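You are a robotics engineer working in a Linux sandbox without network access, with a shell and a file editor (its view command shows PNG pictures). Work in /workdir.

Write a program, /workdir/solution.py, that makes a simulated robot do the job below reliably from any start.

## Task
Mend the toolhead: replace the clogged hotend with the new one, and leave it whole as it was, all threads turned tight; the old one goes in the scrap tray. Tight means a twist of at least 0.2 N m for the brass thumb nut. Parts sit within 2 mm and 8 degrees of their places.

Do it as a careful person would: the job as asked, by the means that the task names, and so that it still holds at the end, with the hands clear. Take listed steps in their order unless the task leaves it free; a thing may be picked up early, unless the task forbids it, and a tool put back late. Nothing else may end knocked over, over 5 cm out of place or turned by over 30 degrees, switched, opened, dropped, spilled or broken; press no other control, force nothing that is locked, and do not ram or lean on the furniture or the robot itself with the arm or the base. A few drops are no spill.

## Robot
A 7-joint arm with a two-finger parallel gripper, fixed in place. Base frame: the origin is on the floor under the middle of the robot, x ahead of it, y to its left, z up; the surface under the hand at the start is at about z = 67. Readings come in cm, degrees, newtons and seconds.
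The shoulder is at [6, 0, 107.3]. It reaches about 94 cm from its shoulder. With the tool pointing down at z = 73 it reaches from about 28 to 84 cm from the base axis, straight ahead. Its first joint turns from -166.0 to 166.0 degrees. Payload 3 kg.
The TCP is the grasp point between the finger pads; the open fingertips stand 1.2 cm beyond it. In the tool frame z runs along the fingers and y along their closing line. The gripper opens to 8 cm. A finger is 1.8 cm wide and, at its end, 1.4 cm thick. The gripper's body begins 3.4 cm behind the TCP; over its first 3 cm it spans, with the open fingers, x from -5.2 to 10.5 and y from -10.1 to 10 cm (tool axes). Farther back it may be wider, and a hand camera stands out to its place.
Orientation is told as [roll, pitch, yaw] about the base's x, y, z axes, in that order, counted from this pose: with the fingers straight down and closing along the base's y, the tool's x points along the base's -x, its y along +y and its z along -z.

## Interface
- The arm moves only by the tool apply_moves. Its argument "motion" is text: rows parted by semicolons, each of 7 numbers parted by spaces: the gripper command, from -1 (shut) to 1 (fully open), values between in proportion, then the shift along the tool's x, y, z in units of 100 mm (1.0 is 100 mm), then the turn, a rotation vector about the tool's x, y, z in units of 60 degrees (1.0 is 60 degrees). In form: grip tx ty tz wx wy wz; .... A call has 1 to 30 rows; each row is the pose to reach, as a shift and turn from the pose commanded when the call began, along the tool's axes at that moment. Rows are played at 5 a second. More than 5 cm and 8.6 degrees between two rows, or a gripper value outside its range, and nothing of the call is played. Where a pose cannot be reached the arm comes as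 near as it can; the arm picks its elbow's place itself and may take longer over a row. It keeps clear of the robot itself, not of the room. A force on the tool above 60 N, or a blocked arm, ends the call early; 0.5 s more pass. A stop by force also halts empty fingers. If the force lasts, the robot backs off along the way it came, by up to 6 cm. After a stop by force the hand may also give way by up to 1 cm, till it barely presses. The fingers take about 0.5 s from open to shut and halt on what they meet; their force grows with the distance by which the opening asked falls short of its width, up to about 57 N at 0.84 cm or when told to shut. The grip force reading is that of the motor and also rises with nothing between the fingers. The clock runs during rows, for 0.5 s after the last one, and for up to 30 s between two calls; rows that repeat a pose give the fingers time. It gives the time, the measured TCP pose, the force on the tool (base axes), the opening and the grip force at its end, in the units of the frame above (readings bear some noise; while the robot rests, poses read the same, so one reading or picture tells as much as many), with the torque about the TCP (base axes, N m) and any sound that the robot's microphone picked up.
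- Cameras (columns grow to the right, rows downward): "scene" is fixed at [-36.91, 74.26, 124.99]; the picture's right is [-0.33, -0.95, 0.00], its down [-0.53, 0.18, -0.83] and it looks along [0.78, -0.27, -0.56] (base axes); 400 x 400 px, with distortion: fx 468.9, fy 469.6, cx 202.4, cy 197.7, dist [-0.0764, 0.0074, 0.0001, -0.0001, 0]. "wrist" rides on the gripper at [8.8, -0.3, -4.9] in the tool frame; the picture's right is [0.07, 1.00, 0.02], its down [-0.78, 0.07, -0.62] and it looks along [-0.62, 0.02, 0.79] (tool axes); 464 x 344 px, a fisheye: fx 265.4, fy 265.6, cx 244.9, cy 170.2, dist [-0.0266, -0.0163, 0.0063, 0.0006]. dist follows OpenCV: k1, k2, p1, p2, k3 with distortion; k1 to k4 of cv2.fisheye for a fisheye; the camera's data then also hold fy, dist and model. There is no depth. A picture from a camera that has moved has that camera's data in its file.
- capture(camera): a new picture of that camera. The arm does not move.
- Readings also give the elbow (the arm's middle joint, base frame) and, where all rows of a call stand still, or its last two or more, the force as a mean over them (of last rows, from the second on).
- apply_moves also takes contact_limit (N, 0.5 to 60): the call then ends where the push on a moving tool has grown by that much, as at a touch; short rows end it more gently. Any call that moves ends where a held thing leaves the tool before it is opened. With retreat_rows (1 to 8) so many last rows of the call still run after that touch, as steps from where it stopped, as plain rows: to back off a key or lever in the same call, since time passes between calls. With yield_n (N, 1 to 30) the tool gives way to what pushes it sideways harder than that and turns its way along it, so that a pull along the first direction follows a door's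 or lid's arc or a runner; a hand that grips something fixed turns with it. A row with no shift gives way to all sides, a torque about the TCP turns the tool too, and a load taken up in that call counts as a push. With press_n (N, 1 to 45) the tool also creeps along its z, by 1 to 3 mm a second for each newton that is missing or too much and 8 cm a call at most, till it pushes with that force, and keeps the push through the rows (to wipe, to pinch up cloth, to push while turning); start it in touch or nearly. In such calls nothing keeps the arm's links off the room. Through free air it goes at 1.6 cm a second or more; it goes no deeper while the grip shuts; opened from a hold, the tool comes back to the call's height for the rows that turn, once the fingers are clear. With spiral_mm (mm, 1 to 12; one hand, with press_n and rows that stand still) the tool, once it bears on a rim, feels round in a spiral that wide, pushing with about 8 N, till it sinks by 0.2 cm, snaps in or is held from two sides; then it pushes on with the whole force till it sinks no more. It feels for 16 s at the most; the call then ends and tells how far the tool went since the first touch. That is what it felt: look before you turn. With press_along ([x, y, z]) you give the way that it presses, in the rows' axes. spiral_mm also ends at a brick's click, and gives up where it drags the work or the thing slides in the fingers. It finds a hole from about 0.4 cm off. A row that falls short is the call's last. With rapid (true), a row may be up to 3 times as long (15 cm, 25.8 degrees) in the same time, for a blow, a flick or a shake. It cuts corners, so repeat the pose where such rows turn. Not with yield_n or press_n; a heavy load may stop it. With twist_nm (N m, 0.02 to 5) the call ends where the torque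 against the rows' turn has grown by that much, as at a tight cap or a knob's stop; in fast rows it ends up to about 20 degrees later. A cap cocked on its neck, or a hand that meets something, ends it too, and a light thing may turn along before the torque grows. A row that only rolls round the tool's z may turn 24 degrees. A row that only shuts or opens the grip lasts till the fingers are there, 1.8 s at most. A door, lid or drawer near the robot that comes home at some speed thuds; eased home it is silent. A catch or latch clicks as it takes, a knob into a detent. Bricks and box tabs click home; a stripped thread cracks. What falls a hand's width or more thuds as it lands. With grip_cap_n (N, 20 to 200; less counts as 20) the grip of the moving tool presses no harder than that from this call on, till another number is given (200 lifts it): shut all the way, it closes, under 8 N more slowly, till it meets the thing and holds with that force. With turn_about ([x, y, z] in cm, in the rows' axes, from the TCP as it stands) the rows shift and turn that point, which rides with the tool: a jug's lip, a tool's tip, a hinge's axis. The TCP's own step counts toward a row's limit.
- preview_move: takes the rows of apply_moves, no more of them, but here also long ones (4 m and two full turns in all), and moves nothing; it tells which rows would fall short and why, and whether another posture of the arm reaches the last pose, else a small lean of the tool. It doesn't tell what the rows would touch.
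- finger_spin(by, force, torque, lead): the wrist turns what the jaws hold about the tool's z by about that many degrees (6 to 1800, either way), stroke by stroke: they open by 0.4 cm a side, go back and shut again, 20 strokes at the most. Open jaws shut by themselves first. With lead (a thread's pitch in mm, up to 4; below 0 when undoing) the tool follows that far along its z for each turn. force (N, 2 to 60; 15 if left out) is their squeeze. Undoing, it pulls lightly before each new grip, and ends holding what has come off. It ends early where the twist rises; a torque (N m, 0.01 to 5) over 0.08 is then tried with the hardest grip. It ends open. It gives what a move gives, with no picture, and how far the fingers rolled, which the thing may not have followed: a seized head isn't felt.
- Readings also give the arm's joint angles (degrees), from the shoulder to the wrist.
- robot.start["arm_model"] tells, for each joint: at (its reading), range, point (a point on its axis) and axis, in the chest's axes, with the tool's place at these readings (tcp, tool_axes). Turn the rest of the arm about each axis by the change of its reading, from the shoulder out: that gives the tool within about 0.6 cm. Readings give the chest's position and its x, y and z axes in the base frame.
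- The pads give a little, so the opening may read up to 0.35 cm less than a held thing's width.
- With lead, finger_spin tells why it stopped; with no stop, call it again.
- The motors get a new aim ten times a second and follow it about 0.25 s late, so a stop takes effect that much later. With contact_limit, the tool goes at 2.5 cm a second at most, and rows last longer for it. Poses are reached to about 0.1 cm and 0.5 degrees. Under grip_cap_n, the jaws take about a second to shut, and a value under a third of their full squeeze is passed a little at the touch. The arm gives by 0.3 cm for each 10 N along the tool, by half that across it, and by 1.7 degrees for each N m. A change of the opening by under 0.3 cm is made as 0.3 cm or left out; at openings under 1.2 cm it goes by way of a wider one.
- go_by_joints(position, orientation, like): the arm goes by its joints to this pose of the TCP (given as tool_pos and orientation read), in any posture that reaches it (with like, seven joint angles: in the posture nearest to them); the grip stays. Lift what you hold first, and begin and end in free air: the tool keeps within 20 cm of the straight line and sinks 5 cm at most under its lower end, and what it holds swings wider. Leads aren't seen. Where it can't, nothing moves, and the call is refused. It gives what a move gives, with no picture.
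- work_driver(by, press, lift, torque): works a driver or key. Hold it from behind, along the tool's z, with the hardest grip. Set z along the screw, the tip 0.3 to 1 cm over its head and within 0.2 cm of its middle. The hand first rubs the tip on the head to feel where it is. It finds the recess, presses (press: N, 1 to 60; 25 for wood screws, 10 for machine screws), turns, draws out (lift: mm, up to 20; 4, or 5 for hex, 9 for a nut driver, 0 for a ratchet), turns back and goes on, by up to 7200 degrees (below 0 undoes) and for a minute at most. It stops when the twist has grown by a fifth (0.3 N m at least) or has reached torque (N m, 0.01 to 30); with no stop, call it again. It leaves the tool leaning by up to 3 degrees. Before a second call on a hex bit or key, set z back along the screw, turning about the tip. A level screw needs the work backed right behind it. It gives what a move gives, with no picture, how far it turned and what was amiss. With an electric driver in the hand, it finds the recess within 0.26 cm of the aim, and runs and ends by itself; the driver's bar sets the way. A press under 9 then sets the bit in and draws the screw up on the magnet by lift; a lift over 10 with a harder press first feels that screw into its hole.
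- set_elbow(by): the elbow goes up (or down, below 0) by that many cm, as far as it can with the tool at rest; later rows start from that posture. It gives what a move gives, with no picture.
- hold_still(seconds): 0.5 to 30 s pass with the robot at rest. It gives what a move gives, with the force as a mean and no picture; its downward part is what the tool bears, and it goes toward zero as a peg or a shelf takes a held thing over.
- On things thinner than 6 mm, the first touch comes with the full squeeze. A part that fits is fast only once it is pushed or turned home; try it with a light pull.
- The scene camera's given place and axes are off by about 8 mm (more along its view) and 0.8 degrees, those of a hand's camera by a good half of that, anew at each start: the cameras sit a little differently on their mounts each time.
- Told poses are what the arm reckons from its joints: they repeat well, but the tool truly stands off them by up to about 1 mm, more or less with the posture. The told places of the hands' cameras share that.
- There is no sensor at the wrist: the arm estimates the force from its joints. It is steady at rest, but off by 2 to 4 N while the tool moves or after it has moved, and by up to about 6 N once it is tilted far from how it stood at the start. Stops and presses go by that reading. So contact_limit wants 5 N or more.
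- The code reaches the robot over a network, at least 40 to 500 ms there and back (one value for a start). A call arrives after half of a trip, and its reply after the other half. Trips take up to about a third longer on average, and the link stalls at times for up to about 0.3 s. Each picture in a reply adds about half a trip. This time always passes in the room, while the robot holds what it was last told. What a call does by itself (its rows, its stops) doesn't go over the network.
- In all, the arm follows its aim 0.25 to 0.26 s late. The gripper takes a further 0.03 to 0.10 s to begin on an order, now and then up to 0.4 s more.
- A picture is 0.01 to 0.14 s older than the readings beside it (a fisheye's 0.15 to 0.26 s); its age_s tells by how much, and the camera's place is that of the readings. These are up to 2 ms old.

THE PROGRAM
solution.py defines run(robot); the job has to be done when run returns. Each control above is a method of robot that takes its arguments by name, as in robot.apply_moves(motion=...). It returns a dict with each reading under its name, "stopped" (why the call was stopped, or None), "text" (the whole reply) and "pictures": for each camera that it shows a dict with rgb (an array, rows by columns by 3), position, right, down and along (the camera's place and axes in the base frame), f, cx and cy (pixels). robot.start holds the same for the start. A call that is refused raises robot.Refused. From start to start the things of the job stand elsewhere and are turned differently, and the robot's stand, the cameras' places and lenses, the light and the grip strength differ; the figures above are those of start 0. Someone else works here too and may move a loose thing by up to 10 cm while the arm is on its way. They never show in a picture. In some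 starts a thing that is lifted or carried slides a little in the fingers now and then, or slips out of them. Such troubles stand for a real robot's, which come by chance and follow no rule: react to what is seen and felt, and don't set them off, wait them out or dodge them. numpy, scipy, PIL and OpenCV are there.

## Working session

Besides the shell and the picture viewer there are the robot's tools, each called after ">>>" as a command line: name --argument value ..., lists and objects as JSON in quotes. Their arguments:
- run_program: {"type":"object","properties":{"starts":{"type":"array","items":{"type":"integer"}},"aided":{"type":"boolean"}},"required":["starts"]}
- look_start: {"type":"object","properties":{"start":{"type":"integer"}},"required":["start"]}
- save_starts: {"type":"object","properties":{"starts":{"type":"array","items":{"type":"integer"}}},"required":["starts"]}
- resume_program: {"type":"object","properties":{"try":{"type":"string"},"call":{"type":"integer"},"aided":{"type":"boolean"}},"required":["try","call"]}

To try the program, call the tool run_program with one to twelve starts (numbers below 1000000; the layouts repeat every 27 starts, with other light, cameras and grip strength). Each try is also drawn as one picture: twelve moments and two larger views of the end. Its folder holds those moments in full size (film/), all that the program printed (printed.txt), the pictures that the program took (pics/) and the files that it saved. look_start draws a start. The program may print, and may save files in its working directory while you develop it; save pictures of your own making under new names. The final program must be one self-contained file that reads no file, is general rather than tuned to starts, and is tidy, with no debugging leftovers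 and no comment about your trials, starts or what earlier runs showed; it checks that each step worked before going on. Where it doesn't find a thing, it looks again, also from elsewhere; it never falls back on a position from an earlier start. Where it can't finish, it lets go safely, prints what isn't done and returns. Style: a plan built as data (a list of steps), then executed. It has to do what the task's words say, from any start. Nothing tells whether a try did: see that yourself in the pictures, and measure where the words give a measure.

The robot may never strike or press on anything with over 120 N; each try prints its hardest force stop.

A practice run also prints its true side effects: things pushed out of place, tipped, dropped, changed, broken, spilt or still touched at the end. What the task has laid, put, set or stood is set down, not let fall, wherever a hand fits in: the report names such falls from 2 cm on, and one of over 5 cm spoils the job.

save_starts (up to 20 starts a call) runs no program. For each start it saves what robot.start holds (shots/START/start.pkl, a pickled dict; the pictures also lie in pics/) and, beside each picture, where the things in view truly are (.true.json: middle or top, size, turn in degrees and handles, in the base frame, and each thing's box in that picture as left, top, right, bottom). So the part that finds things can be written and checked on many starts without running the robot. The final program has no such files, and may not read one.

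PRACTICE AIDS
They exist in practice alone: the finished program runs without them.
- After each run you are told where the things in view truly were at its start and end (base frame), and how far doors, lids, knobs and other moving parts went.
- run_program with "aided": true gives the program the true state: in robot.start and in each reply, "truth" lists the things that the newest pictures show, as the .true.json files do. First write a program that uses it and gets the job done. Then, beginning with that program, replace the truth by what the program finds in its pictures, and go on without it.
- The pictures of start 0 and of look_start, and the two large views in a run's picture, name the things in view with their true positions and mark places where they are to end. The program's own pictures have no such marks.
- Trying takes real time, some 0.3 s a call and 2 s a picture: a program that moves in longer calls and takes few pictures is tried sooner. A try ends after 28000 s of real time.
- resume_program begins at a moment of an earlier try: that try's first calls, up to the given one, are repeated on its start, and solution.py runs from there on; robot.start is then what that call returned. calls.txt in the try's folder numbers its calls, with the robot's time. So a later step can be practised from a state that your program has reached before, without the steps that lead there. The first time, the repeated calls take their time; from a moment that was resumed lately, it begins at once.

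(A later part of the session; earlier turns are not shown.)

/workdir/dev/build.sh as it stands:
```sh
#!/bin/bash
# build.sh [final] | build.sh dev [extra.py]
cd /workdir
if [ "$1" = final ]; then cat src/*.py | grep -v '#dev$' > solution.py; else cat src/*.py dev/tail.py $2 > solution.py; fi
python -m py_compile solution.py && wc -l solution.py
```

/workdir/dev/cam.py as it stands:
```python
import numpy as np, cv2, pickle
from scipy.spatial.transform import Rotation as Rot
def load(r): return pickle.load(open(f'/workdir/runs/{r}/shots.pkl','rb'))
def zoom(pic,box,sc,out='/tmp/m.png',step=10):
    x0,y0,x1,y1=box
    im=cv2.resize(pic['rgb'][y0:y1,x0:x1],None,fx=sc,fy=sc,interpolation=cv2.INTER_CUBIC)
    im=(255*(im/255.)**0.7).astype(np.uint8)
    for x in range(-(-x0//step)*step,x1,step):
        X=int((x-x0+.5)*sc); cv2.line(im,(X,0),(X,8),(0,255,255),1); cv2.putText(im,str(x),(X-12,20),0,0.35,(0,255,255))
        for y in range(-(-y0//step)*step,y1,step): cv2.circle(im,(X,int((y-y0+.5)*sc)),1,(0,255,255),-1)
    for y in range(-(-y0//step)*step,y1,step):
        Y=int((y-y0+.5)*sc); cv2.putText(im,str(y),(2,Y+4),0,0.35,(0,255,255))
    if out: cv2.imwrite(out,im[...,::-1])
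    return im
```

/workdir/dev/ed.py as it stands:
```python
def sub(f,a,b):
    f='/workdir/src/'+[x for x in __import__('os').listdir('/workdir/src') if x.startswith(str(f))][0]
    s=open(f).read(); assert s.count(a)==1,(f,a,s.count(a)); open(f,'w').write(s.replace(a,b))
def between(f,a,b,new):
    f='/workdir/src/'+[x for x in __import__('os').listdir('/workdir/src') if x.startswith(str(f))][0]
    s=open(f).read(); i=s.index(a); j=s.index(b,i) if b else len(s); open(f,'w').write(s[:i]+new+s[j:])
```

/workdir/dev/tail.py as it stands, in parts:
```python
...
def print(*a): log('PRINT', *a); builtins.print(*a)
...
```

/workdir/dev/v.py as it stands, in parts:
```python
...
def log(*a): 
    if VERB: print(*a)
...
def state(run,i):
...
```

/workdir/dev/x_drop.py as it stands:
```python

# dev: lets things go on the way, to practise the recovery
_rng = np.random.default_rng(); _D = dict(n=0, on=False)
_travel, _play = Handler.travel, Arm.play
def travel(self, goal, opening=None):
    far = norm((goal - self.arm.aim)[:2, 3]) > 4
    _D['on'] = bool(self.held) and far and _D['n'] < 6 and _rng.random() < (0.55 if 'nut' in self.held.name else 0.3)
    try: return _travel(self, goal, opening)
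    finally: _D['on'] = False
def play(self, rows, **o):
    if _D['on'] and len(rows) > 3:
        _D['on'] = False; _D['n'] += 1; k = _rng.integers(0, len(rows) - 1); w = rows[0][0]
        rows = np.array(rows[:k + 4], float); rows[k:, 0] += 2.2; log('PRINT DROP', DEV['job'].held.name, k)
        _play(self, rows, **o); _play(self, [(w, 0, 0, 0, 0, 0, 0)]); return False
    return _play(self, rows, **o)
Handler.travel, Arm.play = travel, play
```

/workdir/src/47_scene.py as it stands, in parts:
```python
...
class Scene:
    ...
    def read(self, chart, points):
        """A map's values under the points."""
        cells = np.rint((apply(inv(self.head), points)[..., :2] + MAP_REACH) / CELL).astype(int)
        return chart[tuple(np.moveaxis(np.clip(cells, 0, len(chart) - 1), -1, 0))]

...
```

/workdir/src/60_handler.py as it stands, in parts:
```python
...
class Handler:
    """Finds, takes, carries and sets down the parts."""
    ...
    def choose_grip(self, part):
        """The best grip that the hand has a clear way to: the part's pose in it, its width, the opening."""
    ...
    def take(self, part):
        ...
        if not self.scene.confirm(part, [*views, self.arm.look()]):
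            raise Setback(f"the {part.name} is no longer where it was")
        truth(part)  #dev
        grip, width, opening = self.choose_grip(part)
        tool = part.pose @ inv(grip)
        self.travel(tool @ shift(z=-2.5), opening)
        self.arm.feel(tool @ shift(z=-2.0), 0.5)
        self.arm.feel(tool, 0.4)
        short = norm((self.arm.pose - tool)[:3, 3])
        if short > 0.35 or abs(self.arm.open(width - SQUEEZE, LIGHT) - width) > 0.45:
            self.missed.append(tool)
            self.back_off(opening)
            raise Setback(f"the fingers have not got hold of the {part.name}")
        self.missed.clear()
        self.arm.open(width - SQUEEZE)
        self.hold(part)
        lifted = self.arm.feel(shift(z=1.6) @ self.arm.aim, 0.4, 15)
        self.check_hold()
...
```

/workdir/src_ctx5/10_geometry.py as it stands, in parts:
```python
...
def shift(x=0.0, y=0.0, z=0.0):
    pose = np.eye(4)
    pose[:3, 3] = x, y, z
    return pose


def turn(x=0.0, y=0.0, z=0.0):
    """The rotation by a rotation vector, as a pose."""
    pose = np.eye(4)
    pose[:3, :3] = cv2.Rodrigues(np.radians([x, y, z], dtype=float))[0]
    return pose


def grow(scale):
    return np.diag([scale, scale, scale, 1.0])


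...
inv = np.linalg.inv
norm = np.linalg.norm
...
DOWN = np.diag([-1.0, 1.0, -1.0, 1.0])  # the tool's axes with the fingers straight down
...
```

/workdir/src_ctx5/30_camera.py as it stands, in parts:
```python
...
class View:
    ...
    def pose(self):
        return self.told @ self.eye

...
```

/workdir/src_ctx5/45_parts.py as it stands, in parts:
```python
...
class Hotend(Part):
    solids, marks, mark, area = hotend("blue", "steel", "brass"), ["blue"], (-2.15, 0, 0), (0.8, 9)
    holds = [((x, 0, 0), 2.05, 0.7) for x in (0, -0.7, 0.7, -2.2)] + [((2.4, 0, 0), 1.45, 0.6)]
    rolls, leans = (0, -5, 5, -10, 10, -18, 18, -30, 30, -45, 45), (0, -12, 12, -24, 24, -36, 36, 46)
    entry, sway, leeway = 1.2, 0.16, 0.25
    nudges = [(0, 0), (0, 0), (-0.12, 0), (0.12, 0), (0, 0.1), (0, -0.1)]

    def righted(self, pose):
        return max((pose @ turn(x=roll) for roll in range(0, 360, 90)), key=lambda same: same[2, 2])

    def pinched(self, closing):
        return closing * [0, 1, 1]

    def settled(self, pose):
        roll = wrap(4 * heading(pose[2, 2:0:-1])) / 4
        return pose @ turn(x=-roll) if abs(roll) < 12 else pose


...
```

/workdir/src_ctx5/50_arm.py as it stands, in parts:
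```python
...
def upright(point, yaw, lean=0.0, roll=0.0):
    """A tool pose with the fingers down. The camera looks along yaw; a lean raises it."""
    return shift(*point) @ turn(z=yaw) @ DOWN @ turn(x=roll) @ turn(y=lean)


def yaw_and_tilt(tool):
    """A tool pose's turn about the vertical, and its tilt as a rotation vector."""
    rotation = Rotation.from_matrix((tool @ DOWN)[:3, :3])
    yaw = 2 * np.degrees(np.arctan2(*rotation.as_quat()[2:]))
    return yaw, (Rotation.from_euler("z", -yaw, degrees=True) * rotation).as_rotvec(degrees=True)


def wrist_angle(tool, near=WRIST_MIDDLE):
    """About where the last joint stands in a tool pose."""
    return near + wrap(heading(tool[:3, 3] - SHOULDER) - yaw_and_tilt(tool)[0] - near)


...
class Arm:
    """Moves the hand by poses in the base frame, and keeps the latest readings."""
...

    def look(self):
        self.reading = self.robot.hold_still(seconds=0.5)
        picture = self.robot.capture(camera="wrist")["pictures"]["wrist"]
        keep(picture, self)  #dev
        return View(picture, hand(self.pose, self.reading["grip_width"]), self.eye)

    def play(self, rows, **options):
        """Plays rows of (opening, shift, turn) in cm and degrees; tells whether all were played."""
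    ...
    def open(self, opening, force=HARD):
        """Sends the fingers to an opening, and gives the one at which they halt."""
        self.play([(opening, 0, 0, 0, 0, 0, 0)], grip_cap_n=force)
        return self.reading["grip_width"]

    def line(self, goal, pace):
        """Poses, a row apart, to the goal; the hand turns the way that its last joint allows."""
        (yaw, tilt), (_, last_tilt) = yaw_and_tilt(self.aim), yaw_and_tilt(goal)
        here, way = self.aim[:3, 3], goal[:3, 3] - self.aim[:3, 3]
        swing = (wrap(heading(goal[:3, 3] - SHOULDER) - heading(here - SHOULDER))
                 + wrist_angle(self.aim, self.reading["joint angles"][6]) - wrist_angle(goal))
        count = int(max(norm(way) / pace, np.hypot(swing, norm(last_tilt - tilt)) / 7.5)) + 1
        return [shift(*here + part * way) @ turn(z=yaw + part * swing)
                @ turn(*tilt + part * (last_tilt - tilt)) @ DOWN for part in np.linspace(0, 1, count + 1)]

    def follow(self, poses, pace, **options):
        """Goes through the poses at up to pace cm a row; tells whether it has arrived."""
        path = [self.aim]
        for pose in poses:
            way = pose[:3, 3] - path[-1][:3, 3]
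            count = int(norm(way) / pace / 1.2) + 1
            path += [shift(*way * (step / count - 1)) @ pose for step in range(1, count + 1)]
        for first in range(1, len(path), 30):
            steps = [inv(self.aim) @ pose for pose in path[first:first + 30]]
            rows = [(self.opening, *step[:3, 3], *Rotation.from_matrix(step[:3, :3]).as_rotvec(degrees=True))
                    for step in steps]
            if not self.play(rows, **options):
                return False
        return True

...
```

```bash
cd /workdir && cat > /tmp/e3.py <<'EOF'
exec(open('/workdir/dev/ed.py').read())
sub(50,'''    """A tool pose's turn about the vertical, and its tilt as a rotation vector."""''',
'''    """A tool pose's turn about the vertical, and its tilt after that as a rotation vector."""''')
sub(50,'''    return yaw, (Rotation.from_euler("z", -yaw, degrees=True) * rotation).as_rotvec(degrees=True)''',
'''    return yaw, rotation_vector(tool @ DOWN @ turn(z=-yaw))''')
sub(50,'''        return [shift(*here + part * way) @ turn(z=yaw + part * swing)
                @ turn(*tilt + part * (last_tilt - tilt)) @ DOWN for part in np.linspace(0, 1, count + 1)]''',
'''        return [shift(*here + part * way) @ turn(*tilt + part * (last_tilt - tilt))
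                @ turn(z=yaw + part * swing) @ DOWN for part in np.linspace(0, 1, count + 1)]''')
sub(50,'''            rows = [(self.opening, *step[:3, 3], *Rotation.from_matrix(step[:3, :3]).as_rotvec(degrees=True))
                    for step in steps]
''','''            rows = [(self.opening, *step[:3, 3], *rotation_vector(step)) for step in steps]
''')
sub(10,'''def grow(scale):''','''def rotation_vector(pose):
    return Rotation.from_matrix(pose[:3, :3]).as_rotvec(degrees=True)


def grow(scale):''')
sub(50,'''    def look(self):
        self.reading = self.robot.hold_still(seconds=0.5)
''','''    def look(self):
        """A view, taken at rest in free air; there the reading also corrects the reckoned aim."""
        self.reading = self.robot.hold_still(seconds=0.5)
        off = inv(self.aim) @ self.pose
        log("aim off", (self.pose - self.aim)[:3, 3], self.aim[:3, :3] @ rotation_vector(off))  #dev
        self.aim = self.aim @ shift(*0.3 * off[:3, 3]) @ turn(*0.2 * rotation_vector(off))
''')
sub(60,'''        short = norm((self.arm.pose - tool)[:3, 3])
''','''        short = (inv(self.arm.pose) @ tool)[2, 3]
''')
sub(45,'''    holds = [((x, 0, 0), 2.05, 0.7) for x in (0, -0.7, 0.7, -2.2)] + [((2.4, 0, 0), 1.45, 0.6)]
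''','''    holds = [*(((x, 0, 0), 2.05, 0.7) for x in (0, -0.7, 0.7, -2.2)),
             ((2.4, 0, 0), 1.45, 0.6), ((-2.2, 0, 0), 2.05, 0.0)]
''')
EOF
python /tmp/e3.py && cat > /tmp/t3.py <<'EOF'
exec(open('/workdir/dev/v.py').read())
rng=np.random.default_rng(0)
class R: start=dict(tool_pos=[30,40,80],orientation=[0,0,0],grip_width=8); start['joint angles']=[0,0,0,0,0,0,50]
a=Arm(R); worst=0
for k in range(300):
    A=upright((30,40,80),rng.uniform(-180,180),rng.uniform(-30,50),rng.uniform(-30,30)); B=upright((35,50,75),rng.uniform(-180,180),rng.uniform(-30,50),rng.uniform(-30,30))
    a.aim=A; a.reading['joint angles'][6]=wrist_angle(A)
    P=a.line(B,2.0); assert np.allclose(P[0],A,atol=1e-6) and np.allclose(P[-1],B,atol=1e-6)
    worst=max(worst,max(norm(rotation_vector(inv(p)@q)) for p,q in zip(P,P[1:])))
print(worst)
VERB=True
for i in (28,29,31):
    v,sc=state('032_start544',i); h=Handler.__new__(Handler); h.scene=sc; h.held=None; h.missed=[]; h.choose_grip(sc.parts['new hotend'])
EOF
python /tmp/t3.py
```

```text
8.161545080435152
grip new hotend 231.75686981035264 -0.18867737620673494 (array([ 0.  ,  0.09, -1.  ]), array([ 2.18, -0.  ,  1.65]), np.float64(1.1999999999999997), array([ 4.5 , -2.57,  0.  ]))
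grip new hotend 231.7955503272166 -0.17334471849840724 (array([ 0.  ,  0.09, -1.  ]), array([ 2.18, -0.  ,  1.65]), np.float64(1.1999999999999997), array([ 4.71, -1.7 ,  0.  ]))
grip new hotend 219.79526320519642 -0.01607814663847193 (array([ 0.  , -0.09, -1.  ]), array([-2.18,  0.  ,  1.45]), np.float64(1.1999999999999997), array([ 4.49, -2.45,  0.  ]))
```

```bash
cd /workdir && cat > /tmp/e4.py <<'EOF'
exec(open('/workdir/dev/ed.py').read())
sub(50,'np.hypot(swing, norm(last_tilt - tilt)) / 7.5','(abs(swing) + norm(last_tilt - tilt)) / 8')
EOF
python /tmp/e4.py && python /tmp/t3.py | head -1 && dev/build.sh dev dev/x_drop.py
```

```text
7.697565692067052
1569 solution.py
```

>>> run_program --starts '[2,15,19,23,26,211,221,224,213,238,226,237]' --aided true

```text
start 2: the program ran to its end; ended at 1019 s after 517 calls; force stops 0; side effects: none; picture: runs/033_start2/film.png
truly, at the start (base frame, cm): new hotend middle [29.7, 66.5, 68.3], turned -89.0 degrees; fan shroud middle [19.0, 72.9, 71.6], turned -43.0 degrees; brass thumb nut middle [15.6, 76.1, 72.2], turned 177.0 degrees; brass thumb nut middle [22.5, 69.6, 72.2], turned 91.0 degrees; clogged hotend middle [19.0, 72.8, 69.7], turned -43.0 degrees; scrap tray top [8.7, 83.3, 67.6], turned -40.0 degrees
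truly, at the end (base frame, cm): new hotend middle [19.0, 72.9, 69.7], turned -43.0 degrees; fan shroud middle [19.0, 72.9, 71.6], turned -43.0 degrees; brass thumb nut middle [15.6, 76.1, 72.2], turned -5.0 degrees; brass thumb nut middle [22.5, 69.6, 72.2], turned 90.0 degrees; clogged hotend middle [9.2, 83.5, 68.7], turned -14.0 degrees; scrap tray top [8.7, 83.3, 67.6], turned -40.0 degrees; scrap tray middle [8.7, 83.3, 68.6], turned -40.0 degrees; levelling wheel middle [0.6, 90.1, 68.1], turned -86.0 degrees; toolhead leaflet middle [44.5, 85.3, 80.0], turned -42.0 degrees; linear bearing middle [-13.3, 84.4, 68.4], turned -8.0 degrees; linear bearing middle [-12.6, 89.1, 68.4], turned -8.0 degrees; levelling wheel middle [-1.1, 101.0, 68.1], turned -40.0 degrees; levelling wheel middle [-10.5, 97.9, 68.1], turned -40.0 degrees; bearing rest middle [-16.9, 87.3, 67.6], turned -8.0 degrees; levelling wheel middle [1.2, 107.7, 68.1], turned -64.0 degrees; linear bearing middle [-21.1, 85.6, 68.4], turned -8.0 degrees
set the right nut aside: the arm has not got where it was sent
set the left nut aside: the arm has not got where it was sent
take off the shroud: the shroud has slipped out of the fingers
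start the right nut: the right nut has slipped out of the fingers
start the right nut: the right nut has slipped out of the fingers
The right nut is tightened to about 0.51 N m.
The left nut is tightened to about 0.56 N m.
The toolhead is mended.

start 15: the program ran to its end; ended at 781 s after 398 calls; force stops 0; side effects: none; picture: runs/033_start15/film.png
truly, at the start (base frame, cm): new hotend middle [37.7, 71.0, 68.2], turned 149.0 degrees; fan shroud middle [28.9, 66.7, 71.2], turned -43.0 degrees; brass thumb nut middle [25.7, 69.8, 71.8], turned 149.0 degrees; brass thumb nut middle [32.2, 63.6, 71.8], turned -43.0 degrees; clogged hotend middle [28.9, 66.7, 69.4], turned -43.0 degrees; scrap tray top [17.1, 71.7, 67.5], turned -38.0 degrees; red t-shirt middle [69.3, 31.1, 67.4], its own corners (two of the hem, then the upper outer ends) [[66.2, 6.8, 67.3], [45.1, 26.7, 67.4], [59.9, 53.4, 67.5], [92.1, 22.9, 67.5]], the middle of its top edge [81.2, 43.7, 67.3], 100% lying open
truly, at the end (base frame, cm): new hotend middle [37.7, 71.0, 68.2], turned 149.0 degrees; fan shroud middle [28.9, 66.7, 71.2], turned -43.0 degrees; brass thumb nut middle [25.7, 69.8, 71.8], turned 149.0 degrees; clogged hotend middle [28.9, 66.7, 69.4], turned -43.0 degrees; scrap tray top [17.1, 71.7, 67.5], turned -38.0 degrees; toolhead leaflet middle [54.9, 81.3, 80.6], turned -45.0 degrees; scrap tray middle [17.1, 71.7, 68.5], turned -38.0 degrees; red t-shirt middle [69.3, 31.1, 67.4], its own corners (two of the hem, then the upper outer ends) [[66.2, 6.8, 67.3], [45.1, 26.7, 67.4], [59.9, 53.4, 67.5], [92.1, 22.9, 67.5]], the middle of its top edge [81.2, 43.7, 67.3], 100% lying open
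set the right nut aside: the right nut has slipped out of the fingers
set the right nut aside: the right nut is nowhere to be seen
set the right nut aside: the right nut is nowhere to be seen
set the right nut aside: the right nut is nowhere to be seen
set the right nut aside: the right nut is nowhere to be seen
set the right nut aside: the right nut is nowhere to be seen
set the right nut aside: the right nut is nowhere to be seen
set the right nut aside: the right nut is nowhere to be seen
set the right nut aside: the right nut is nowhere to be seen
set the right nut aside: the right nut is nowhere to be seen
Not done: set the right nut aside; unscrew the left nut; set the left nut aside; take off the shroud; put the clogged hotend in the scrap tray; fit the new hotend; put the shroud back; start the right nut; tighten the right nut; start the left nut; tighten the left nut; check the finished toolhead

start 19: the program ran to its end; ended at 841 s after 484 calls; force stops 0; side effects: none; picture: runs/033_start19/film.png
truly, at the start (base frame, cm): new hotend middle [35.0, 54.3, 74.8], turned -161.0 degrees; fan shroud middle [23.5, 64.8, 78.3], turned -40.0 degrees; brass thumb nut middle [19.6, 68.1, 79.0], turned -40.0 degrees; brass thumb nut middle [27.5, 61.5, 79.0], turned -40.0 degrees; clogged hotend middle [23.5, 64.8, 76.2], turned -40.0 degrees; scrap tray top [10.1, 76.8, 74.0], turned -53.0 degrees
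truly, at the end (base frame, cm): new hotend middle [23.5, 64.8, 76.2], turned -40.0 degrees; fan shroud middle [23.6, 64.9, 78.3], turned -40.0 degrees; brass thumb nut middle [19.6, 68.1, 79.0], turned -33.0 degrees; brass thumb nut middle [27.5, 61.5, 79.0], turned -27.0 degrees; clogged hotend middle [10.0, 77.0, 75.2], turned -40.0 degrees; scrap tray top [10.1, 76.8, 74.0], turned -53.0 degrees; scrap tray middle [10.1, 76.8, 75.1], turned -53.0 degrees; levelling wheel middle [-0.5, 83.3, 74.5], turned -68.0 degrees; toolhead leaflet middle [37.7, 93.0, 86.8], turned -32.0 degrees; linear bearing middle [-11.4, 73.5, 74.9], turned -78.0 degrees; levelling wheel middle [-8.2, 87.8, 74.5], turned -9.0 degrees; linear bearing middle [-13.1, 81.2, 74.9], turned -78.0 degrees; bearing rest middle [-14.7, 76.8, 74.0], turned -78.0 degrees; linear bearing middle [-16.3, 72.5, 74.9], turned -78.0 degrees; levelling wheel middle [-3.6, 95.9, 74.5], turned -99.0 degrees; linear bearing middle [-18.0, 80.2, 74.9], turned -78.0 degrees
take off the shroud: the shroud has slipped out of the fingers
fit the new hotend: the new hotend has slipped out of the fingers
The right nut is tightened to about 0.58 N m.
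The left nut is tightened to about 0.68 N m.
The toolhead is mended.

start 23: the program ran to its end; ended at 1379 s after 761 calls; force stops 0; side effects: none; picture: runs/033_start23/film.png
truly, at the start (base frame, cm): new hotend middle [34.0, 43.5, 65.5], turned 156.0 degrees; fan shroud middle [24.5, 54.8, 68.5], turned -48.0 degrees; brass thumb nut middle [21.6, 58.1, 69.3], turned -37.0 degrees; brass thumb nut middle [27.5, 51.5, 69.2], turned 66.0 degrees; clogged hotend middle [24.5, 54.8, 66.7], turned -48.0 degrees; scrap tray top [12.6, 69.1, 64.8], turned -42.0 degrees; scrap tray middle [12.6, 69.1, 65.7], turned -42.0 degrees
truly, at the end (base frame, cm): new hotend middle [24.5, 54.8, 66.7], turned -48.0 degrees; fan shroud middle [24.5, 54.9, 68.5], turned -48.0 degrees; brass thumb nut middle [21.6, 58.1, 69.1], turned -97.0 degrees; brass thumb nut middle [27.5, 51.5, 69.1], turned -126.0 degrees; clogged hotend middle [12.4, 68.9, 65.8], turned 40.0 degrees; scrap tray top [12.6, 69.1, 64.8], turned -42.0 degrees; scrap tray middle [12.6, 69.1, 65.7], turned -42.0 degrees; toolhead leaflet middle [37.2, 79.8, 76.6], turned -64.0 degrees; levelling wheel middle [1.3, 76.7, 65.2], turned -94.0 degrees; levelling wheel middle [10.6, 86.5, 65.2], turned -40.0 degrees; linear bearing middle [-9.3, 74.1, 65.5], turned -1.0 degrees; levelling wheel middle [-3.9, 83.9, 65.2], turned -44.0 degrees; linear bearing middle [-9.2, 78.5, 65.5], turned -1.0 degrees; levelling wheel middle [5.2, 90.9, 65.2], turned -71.0 degrees; bearing rest middle [-13.0, 76.3, 64.8], turned -1.0 degrees; linear bearing middle [-16.9, 74.2, 65.5], turned -1.0 degrees
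set the right nut aside: the right nut has slipped out of the fingers
set the right nut aside: the right nut is caught
set the right nut aside: the right nut is caught
put the clogged hotend in the scrap tray: the clogged hotend has slipped out of the fingers
put the clogged hotend in the scrap tray: the clogged hotend has slipped out of the fingers
put the clogged hotend in the scrap tray: the clogged hotend is no longer where it was
put the clogged hotend in the scrap tray: the clogged hotend is no longer where it was
put the clogged hotend in the scrap tray: the clogged hotend is no longer where it was
put the clogged hotend in the scrap tray: the clogged hotend is no longer where it was
put the clogged hotend in the scrap tray: the clogged hotend is no longer where it was
put the clogged hotend in the scrap tray: the clogged hotend is no longer where it was
put the clogged hotend in the scrap tray: the clogged hotend is no longer where it was
fit the new hotend: the arm has not got where it was sent
fit the new hotend: something is in the way under the new hotend
fit the new hotend: the new hotend has slipped out of the fingers
put the shroud back: the shroud has slipped out of the fingers
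start the right nut: the right nut has slipped out of the fingers
The right nut is tightened to about 0.51 N m.
The left nut is tightened to about 0.56 N m.
The toolhead is mended.

start 26: the program ran to its end; ended at 1166 s after 635 calls; force stops 0; side effects: none; picture: runs/033_start26/film.png
truly, at the start (base frame, cm): new hotend middle [45.2, 51.4, 78.1], turned 34.0 degrees; fan shroud middle [33.1, 64.9, 81.7], turned -50.0 degrees; brass thumb nut middle [29.7, 69.0, 82.5], turned -144.0 degrees; brass thumb nut middle [36.5, 60.9, 82.4], turned 55.0 degrees; clogged hotend middle [33.0, 64.9, 79.6], turned -50.0 degrees; scrap tray top [22.9, 80.0, 77.3], turned -63.0 degrees
truly, at the end (base frame, cm): new hotend middle [33.0, 64.8, 79.6], turned -50.0 degrees; fan shroud middle [33.1, 65.0, 81.7], turned -50.0 degrees; brass thumb nut middle [29.7, 69.0, 82.4], turned 151.0 degrees; brass thumb nut middle [36.5, 60.9, 82.4], turned 177.0 degrees; clogged hotend middle [22.8, 80.4, 78.5], turned 30.0 degrees; scrap tray top [22.7, 80.2, 77.3], turned -62.0 degrees; scrap tray middle [22.7, 80.2, 78.3], turned -62.0 degrees; toolhead leaflet middle [51.7, 81.8, 91.2], turned -55.0 degrees; levelling wheel middle [14.7, 88.1, 77.7], turned -82.0 degrees; linear bearing middle [3.1, 80.2, 78.0], turned -26.0 degrees; linear bearing middle [5.3, 84.7, 78.0], turned -26.0 degrees; levelling wheel middle [18.9, 96.6, 77.7], turned -49.0 degrees; bearing rest middle [0.3, 84.4, 77.3], turned -26.0 degrees; levelling wheel middle [10.7, 98.6, 77.7], turned -61.0 degrees; linear bearing middle [-4.6, 84.0, 78.0], turned -26.0 degrees; linear bearing middle [-2.4, 88.5, 78.0], turned -26.0 degrees
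put the clogged hotend in the scrap tray: the clogged hotend has slipped out of the fingers
fit the new hotend: the new hotend has slipped out of the fingers
start the right nut: the right nut has slipped out of the fingers
start the right nut: the right nut is no longer where it was
start the right nut: the arm has not got where it was sent
start the right nut: the right nut has slipped out of the fingers
The right nut is tightened to about 0.55 N m.
start the left nut: the left nut has slipped out of the fingers
The left nut is tightened to about 0.55 N m.
The toolhead is mended.

start 211: the program ran to its end; ended at 1071 s after 618 calls; force stops 0; side effects: none; picture: runs/033_start211/film.png
truly, at the start (base frame, cm): new hotend middle [21.1, 56.1, 75.0], turned 43.0 degrees; fan shroud middle [20.1, 70.2, 78.7], turned -46.0 degrees; brass thumb nut middle [16.3, 74.0, 79.3], turned -45.0 degrees; brass thumb nut middle [23.8, 66.4, 79.4], turned -96.0 degrees; clogged hotend middle [20.1, 70.1, 76.5], turned -46.0 degrees; scrap tray top [6.3, 83.2, 74.2], turned -33.0 degrees
truly, at the end (base frame, cm): new hotend middle [20.0, 70.1, 76.5], turned 45.0 degrees; fan shroud middle [20.1, 70.2, 78.6], turned -46.0 degrees; brass thumb nut middle [16.3, 74.0, 79.3], turned -17.0 degrees; brass thumb nut middle [23.8, 66.4, 79.3], turned 77.0 degrees; clogged hotend middle [6.2, 83.3, 75.4], turned -130.0 degrees; scrap tray top [6.4, 83.4, 74.2], turned -33.0 degrees; scrap tray middle [6.4, 83.4, 75.2], turned -33.0 degrees; toolhead leaflet middle [40.3, 86.5, 88.3], turned -26.0 degrees; levelling wheel middle [-5.3, 93.7, 74.8], turned -9.0 degrees; linear bearing middle [-15.1, 90.3, 75.1], turned -39.0 degrees; levelling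 wheel middle [2.1, 105.1, 74.8], turned -70.0 degrees; linear bearing middle [-17.9, 86.9, 75.1], turned -39.0 degrees; levelling wheel middle [-13.1, 100.5, 74.8], turned -96.0 degrees; bearing rest middle [-19.5, 91.1, 74.2], turned -39.0 degrees
set the right nut aside: the arm has not got where it was sent
set the right nut aside: the arm has not got where it was sent
set the left nut aside: the arm has not got where it was sent
put the clogged hotend in the scrap tray: the clogged hotend has slipped out of the fingers
fit the new hotend: the new hotend has slipped out of the fingers
start the right nut: the right nut has slipped out of the fingers
start the right nut: the right nut has slipped out of the fingers
start the right nut: the right nut has not gone into its place
The right nut is tightened to about 0.54 N m.
The left nut is tightened to about 0.54 N m.
The toolhead is mended.

start 221: the program ran to its end; ended at 444 s after 243 calls; force stops 0; side effects: none; picture: runs/033_start221/film.png
truly, at the start (base frame, cm): new hotend middle [25.3, 56.0, 68.7], turned 75.0 degrees; fan shroud middle [13.3, 61.6, 71.7], turned -44.0 degrees; brass thumb nut middle [10.1, 64.7, 72.3], turned -44.0 degrees; brass thumb nut middle [16.4, 58.5, 72.4], turned -149.0 degrees; clogged hotend middle [13.2, 61.6, 69.9], turned -44.0 degrees; scrap tray top [2.9, 71.7, 68.1], turned -62.0 degrees; linear bearing middle [-18.0, 66.9, 68.8], turned -49.0 degrees; linear bearing middle [-14.9, 69.5, 68.8], turned -49.0 degrees; bearing rest middle [-18.9, 71.0, 68.1], turned -49.0 degrees; linear bearing middle [-22.9, 72.6, 68.8], turned -49.0 degrees; linear bearing middle [-19.9, 75.2, 68.8], turned -49.0 degrees; scrap tray middle [2.9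, 71.7, 69.1], turned -62.0 degrees; levelling wheel middle [-7.0, 78.4, 68.5], turned -2.0 degrees
truly, at the end (base frame, cm): fan shroud middle [6.7, 50.5, 68.4], turned -44.0 degrees; brass thumb nut middle [-1.7, 55.4, 68.8], turned -163.0 degrees; scrap tray top [2.9, 71.7, 68.1], turned -62.0 degrees; levelling wheel middle [-11.5, 87.1, 68.5], turned -31.0 degrees; levelling wheel middle [-7.0, 78.4, 68.5], turned -2.0 degrees; levelling wheel middle [-4.9, 93.2, 68.5], turned -24.0 degrees; levelling wheel middle [-1.2, 83.7, 68.5], turned 0.0 degrees; linear bearing middle [-19.9, 75.2, 68.8], turned -49.0 degrees; heated bed middle [-24.2, 94.3, 69.3], turned -44.0 degrees; linear bearing middle [-22.9, 72.6, 68.8], turned -49.0 degrees; linear bearing middle [-14.9, 69.5, 68.8], turned -49.0 degrees; bearing rest middle [-18.9, 71.0, 68.1], turned -49.0 degrees; linear bearing middle [-18.0, 66.9, 68.8], turned -49.0 degrees; scrap tray middle [2.9, 71.7, 69.1], turned -62.0 degrees; belt clamp middle [-36.2, 87.7, 68.3], turned -36.0 degrees; heated bed leaflet middle [-1.5, 117.4, 79.1], turned -44.0 degrees
set the left nut aside: the arm has not got where it was sent
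set the left nut aside: something is in the way under the left nut
set the left nut aside: the left nut has slipped out of the fingers
take off the shroud: the shroud has slipped out of the fingers
take off the shroud: the shroud has slipped out of the fingers
take off the shroud: the arm has not got where it was sent
take off the shroud: the arm has not got where it was sent
take off the shroud: the arm has not got where it was sent
take off the shroud: the arm has not got where it was sent
take off the shroud: the arm has not got where it was sent
take off the shroud: the arm has not got where it was sent
take off the shroud: the arm has not got where it was sent
take off the shroud: the arm has not got where it was sent
Not done: take off the shroud; put the clogged hotend in the scrap tray; fit the new hotend; put the shroud back; start the right nut; tighten the right nut; start the left nut; tighten the left nut; check the finished toolhead

start 224: the program ran to its end; ended at 533 s after 291 calls; force stops 0; side effects: none; picture: runs/033_start224/film.png
truly, at the start (base frame, cm): new hotend middle [44.8, 57.8, 64.4], turned 54.0 degrees; fan shroud middle [27.5, 63.7, 67.5], turned -1.0 degrees; brass thumb nut middle [23.1, 63.8, 68.0], turned -1.0 degrees; brass thumb nut middle [32.0, 63.6, 68.0], turned -1.0 degrees; clogged hotend middle [27.5, 63.6, 65.7], turned -1.0 degrees; scrap tray top [13.0, 65.8, 63.8], turned 5.0 degrees; linear bearing middle [-10.0, 51.1, 64.5], turned -20.0 degrees; linear bearing middle [-2.9, 48.6, 64.5], turned -20.0 degrees; linear bearing middle [-8.7, 54.8, 64.5], turned -20.0 degrees; bearing rest middle [-5.8, 51.7, 63.8], turned -20.0 degrees; linear bearing middle [-1.6, 52.3, 64.5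], turned -20.0 degrees; levelling wheel middle [-9.7, 62.4, 64.2], turned -13.0 degrees; belt clamp middle [-25.2, 45.8, 64.1], turned 2.0 degrees; levelling wheel middle [-7.1, 69.3, 64.2], turned -42.0 degrees; heated bed middle [-23.8, 64.7, 65.0], turned -9.0 degrees; levelling wheel middle [-1.2, 73.6, 64.2], turned -35.0 degrees
truly, at the end (base frame, cm): new hotend middle [44.8, 57.8, 64.4], turned 54.0 degrees; fan shroud middle [27.4, 51.7, 64.2], turned -1.0 degrees; brass thumb nut middle [18.5, 54.7, 64.3], turned 77.0 degrees; brass thumb nut middle [36.4, 54.6, 64.3], turned -153.0 degrees; clogged hotend middle [15.0, 68.3, 64.8], turned 8.0 degrees; scrap tray top [12.0, 65.8, 63.8], turned 7.0 degrees; scrap tray middle [12.0, 65.8, 64.7], turned 7.0 degrees; levelling wheel middle [-1.2, 73.6, 64.2], turned -35.0 degrees; linear bearing middle [-1.6, 52.3, 64.5], turned -20.0 degrees; levelling wheel middle [-7.1, 69.3, 64.2], turned -42.0 degrees; levelling wheel middle [-9.7, 62.4, 64.2], turned -13.0 degrees; linear bearing middle [-2.9, 48.6, 64.5], turned -20.0 degrees; bearing rest middle [-5.8, 51.7, 63.8], turned -20.0 degrees; linear bearing middle [-8.7, 54.8, 64.5], turned -20.0 degrees; levelling wheel middle [-9.3, 76.4, 64.2], turned -51.0 degrees; toolhead leaflet middle [29.0, 91.0, 76.3], turned -4.0 degrees
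set the left nut aside: the left nut has slipped out of the fingers
set the left nut aside: the arm has not got where it was sent
put the clogged hotend in the scrap tray: the clogged hotend has slipped out of the fingers
put the clogged hotend in the scrap tray: the clogged hotend has slipped out of the fingers
put the clogged hotend in the scrap tray: there is no room for the fingers at the clogged hotend
put the clogged hotend in the scrap tray: there is no room for the fingers at the clogged hotend
put the clogged hotend in the scrap tray: there is no room for the fingers at the clogged hotend
put the clogged hotend in the scrap tray: there is no room for the fingers at the clogged hotend
put the clogged hotend in the scrap tray: there is no room for the fingers at the clogged hotend
put the clogged hotend in the scrap tray: there is no room for the fingers at the clogged hotend
put the clogged hotend in the scrap tray: there is no room for the fingers at the clogged hotend
put the clogged hotend in the scrap tray: there is no room for the fingers at the clogged hotend
Not done: put the clogged hotend in the scrap tray; fit the new hotend; put the shroud back; start the right nut; tighten the right nut; start the left nut; tighten the left nut; check the finished toolhead

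start 213: the program ran to its end; ended at 434 s after 205 calls; force stops 0; side effects: none; picture: runs/033_start213/film.png
truly, at the start (base frame, cm): new hotend middle [39.8, 60.0, 76.5], turned 114.0 degrees; fan shroud middle [23.1, 66.3, 80.0], turned -47.0 degrees; brass thumb nut middle [19.6, 70.0, 80.7], turned -47.0 degrees; brass thumb nut middle [26.6, 62.6, 80.7], turned -47.0 degrees; clogged hotend middle [23.0, 66.3, 78.0], turned -47.0 degrees; scrap tray top [16.1, 81.1, 75.8], turned 139.0 degrees
truly, at the end (base frame, cm): new hotend middle [39.8, 60.0, 76.5], turned 114.0 degrees; fan shroud middle [16.7, 60.2, 76.6], turned -36.0 degrees; brass thumb nut middle [9.7, 66.1, 76.3], turned 108.0 degrees; scrap tray top [16.1, 81.1, 75.8], turned 139.0 degrees; levelling wheel middle [2.1, 88.7, 76.3], turned -85.0 degrees; linear bearing middle [-7.8, 81.9, 76.7], turned -30.0 degrees; levelling wheel middle [-2.7, 95.1, 76.3], turned -14.0 degrees; linear bearing middle [-10.3, 77.5, 76.7], turned -30.0 degrees; levelling wheel middle [8.5, 94.7, 76.3], turned -45.0 degrees; linear bearing middle [-15.6, 86.4, 76.7], turned -30.0 degrees; bearing rest middle [-13.0, 81.9, 75.8], turned -30.0 degrees; linear bearing middle [-18.1, 81.9, 76.7], turned -30.0 degrees; levelling wheel middle [3.9, 104.8, 76.3], turned 4.0 degrees; scrap tray middle [16.1, 81.1, 76.9], turned 139.0 degrees; heated bed middle [-19.5, 107.3, 77.3], turned -47.0 degrees; belt clamp middle [-29.7, 93.2, 76.1], turned -55.0 degrees
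set the left nut aside: the arm has not got where it was sent
take off the shroud: the shroud has slipped out of the fingers
take off the shroud: the shroud has slipped out of the fingers
take off the shroud: the arm has not got where it was sent
take off the shroud: the arm has not got where it was sent
take off the shroud: the arm has not got where it was sent
take off the shroud: the arm has not got where it was sent
take off the shroud: the arm has not got where it was sent
take off the shroud: the arm has not got where it was sent
take off the shroud: the arm has not got where it was sent
take off the shroud: the arm has not got where it was sent
Not done: take off the shroud; put the clogged hotend in the scrap tray; fit the new hotend; put the shroud back; start the right nut; tighten the right nut; start the left nut; tighten the left nut; check the finished toolhead

start 238: the program ran to its end; ended at 410 s after 240 calls; force stops 0; side effects: none; picture: runs/033_start238/film.png
truly, at the start (base frame, cm): new hotend middle [21.1, 56.1, 75.0], turned 43.0 degrees; fan shroud middle [20.1, 70.2, 78.7], turned -46.0 degrees; brass thumb nut middle [16.4, 74.0, 79.3], turned -46.0 degrees; brass thumb nut middle [23.8, 66.4, 79.4], turned -96.0 degrees; clogged hotend middle [20.1, 70.1, 76.5], turned -46.0 degrees; scrap tray top [6.4, 83.2, 74.2], turned -33.0 degrees
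truly, at the end (base frame, cm): new hotend middle [24.9, 49.6, 75.0], turned 44.0 degrees; fan shroud middle [5.9, 60.4, 74.7], turned -45.0 degrees; brass thumb nut middle [6.7, 69.7, 74.8], turned -132.0 degrees; brass thumb nut middle [15.8, 54.8, 74.8], turned -60.0 degrees; clogged hotend middle [15.4, 79.3, 75.0], turned -49.0 degrees; scrap tray top [6.3, 83.2, 74.2], turned -33.0 degrees; scrap tray middle [6.3, 83.2, 75.2], turned -33.0 degrees; toolhead leaflet middle [40.3, 86.5, 88.3], turned -26.0 degrees; levelling wheel middle [-5.3, 93.7, 74.8], turned -9.0 degrees; levelling wheel middle [2.1, 105.1, 74.8], turned -70.0 degrees; linear bearing middle [-15.0, 90.3, 75.1], turned -39.0 degrees; linear bearing middle [-17.9, 86.9, 75.1], turned -39.0 degrees; levelling wheel middle [-13.1, 100.5, 74.8], turned -96.0 degrees; levelling wheel middle [-3.6, 110.0, 74.8], turned -68.0 degrees; bearing rest middle [-19.5, 91.1, 74.2], turned -39.0 degrees; linear bearing middle [-21.0, 95.3, 75.1], turned -39.0 degrees
set the right nut aside: the arm has not got where it was sent
put the clogged hotend in the scrap tray: the clogged hotend has slipped out of the fingers
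put the clogged hotend in the scrap tray: the clogged hotend is no longer where it was
put the clogged hotend in the scrap tray: the clogged hotend is no longer where it was
put the clogged hotend in the scrap tray: the clogged hotend is no longer where it was
put the clogged hotend in the scrap tray: the clogged hotend is no longer where it was
put the clogged hotend in the scrap tray: the clogged hotend is no longer where it was
put the clogged hotend in the scrap tray: the clogged hotend is no longer where it was
put the clogged hotend in the scrap tray: the clogged hotend is no longer where it was
put the clogged hotend in the scrap tray: the clogged hotend is no longer where it was
put the clogged hotend in the scrap tray: the clogged hotend is no longer where it was
Not done: put the clogged hotend in the scrap tray; fit the new hotend; put the shroud back; start the right nut; tighten the right nut; start the left nut; tighten the left nut; check the finished toolhead

start 226: the program ran to its end; ended at 838 s after 480 calls; force stops 0; side effects: none; picture: runs/033_start226/film.png
truly, at the start (base frame, cm): new hotend middle [45.3, -32.4, 73.1], turned 49.0 degrees; fan shroud middle [53.7, -17.2, 76.7], turned -138.0 degrees; brass thumb nut middle [57.6, -13.7, 77.4], turned -138.0 degrees; brass thumb nut middle [49.8, -20.8, 77.6], turned 74.0 degrees; clogged hotend middle [53.7, -17.2, 74.6], turned -138.0 degrees; scrap tray top [68.0, -8.3, 72.3], turned -138.0 degrees; scrap tray middle [68.0, -8.3, 73.3], turned -138.0 degrees
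truly, at the end (base frame, cm): new hotend middle [53.7, -17.2, 74.6], turned -138.0 degrees; fan shroud middle [53.7, -17.2, 76.7], turned -139.0 degrees; brass thumb nut middle [57.6, -13.7, 77.4], turned -132.0 degrees; brass thumb nut middle [49.8, -20.8, 77.4], turned -1.0 degrees; clogged hotend middle [68.2, -8.4, 73.5], turned -140.0 degrees; scrap tray top [68.0, -8.3, 72.3], turned -138.0 degrees; scrap tray middle [68.0, -8.3, 73.3], turned -138.0 degrees; levelling wheel middle [72.8, 2.9, 72.8], turned -115.0 degrees; linear bearing middle [68.6, 12.2, 73.1], turned 174.0 degrees; levelling wheel middle [83.5, -5.1, 72.8], turned -175.0 degrees; toolhead leaflet middle [79.5, -37.4, 85.8], turned -139.0 degrees; linear bearing middle [77.1, 11.3, 73.1], turned 174.0 degrees; linear bearing middle [69.0, 16.7, 73.1], turned 174.0 degrees; bearing rest middle [73.1, 14.0, 72.3], turned 174.0 degrees; levelling wheel middle [85.0, 6.3, 72.8], turned -168.0 degrees; linear bearing middle [77.5, 15.8, 73.1], turned 174.0 degrees
set the left nut aside: the arm has not got where it was sent
start the right nut: the right nut has slipped out of the fingers
The right nut is tightened to about 0.38 N m.
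start the left nut: the left nut has slipped out of the fingers
The left nut is tightened to about 0.45 N m.
The toolhead is mended.

start 237: the program ran to its end; ended at 738 s after 387 calls; force stops 0; side effects: none; picture: runs/033_start237/film.png
truly, at the start (base frame, cm): new hotend middle [24.3, 55.1, 68.1], turned -40.0 degrees; fan shroud middle [20.4, 69.6, 71.5], turned -46.0 degrees; brass thumb nut middle [16.9, 73.3, 72.2], turned -46.0 degrees; brass thumb nut middle [24.0, 66.0, 72.3], turned -163.0 degrees; clogged hotend middle [20.4, 69.6, 69.5], turned -46.0 degrees; scrap tray top [4.0, 75.3, 67.3], turned 136.0 degrees
truly, at the end (base frame, cm): new hotend middle [20.3, 69.6, 69.5], turned -46.0 degrees; fan shroud middle [20.4, 69.7, 71.5], turned -46.0 degrees; brass thumb nut middle [16.9, 73.3, 72.2], turned -72.0 degrees; brass thumb nut middle [24.0, 66.0, 72.2], turned -29.0 degrees; clogged hotend middle [4.1, 75.6, 68.5], turned -50.0 degrees; scrap tray top [4.0, 75.3, 67.3], turned 136.0 degrees; scrap tray middle [4.0, 75.3, 68.3], turned 136.0 degrees; toolhead leaflet middle [31.5, 87.0, 79.2], turned -35.0 degrees; linear bearing middle [-7.2, 81.0, 68.0], turned -74.0 degrees; linear bearing middle [-11.3, 79.9, 68.0], turned -74.0 degrees; levelling wheel middle [5.5, 98.0, 67.7], turned -36.0 degrees; bearing rest middle [-10.2, 84.0, 67.3], turned -74.0 degrees; linear bearing middle [-9.2, 88.2, 68.0], turned -74.0 degrees; levelling wheel middle [-1.9, 96.9, 67.7], turned 1.0 degrees; linear bearing middle [-13.3, 87.0, 68.0], turned -74.0 degrees; levelling wheel middle [-9.2, 96.6, 67.7], turned -58.0 degrees
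set the right nut aside: the arm has not got where it was sent
set the right nut aside: the arm has not got where it was sent
The right nut is tightened to about 0.55 N m.
The left nut is tightened to about 0.54 N m.
The toolhead is mended.
```

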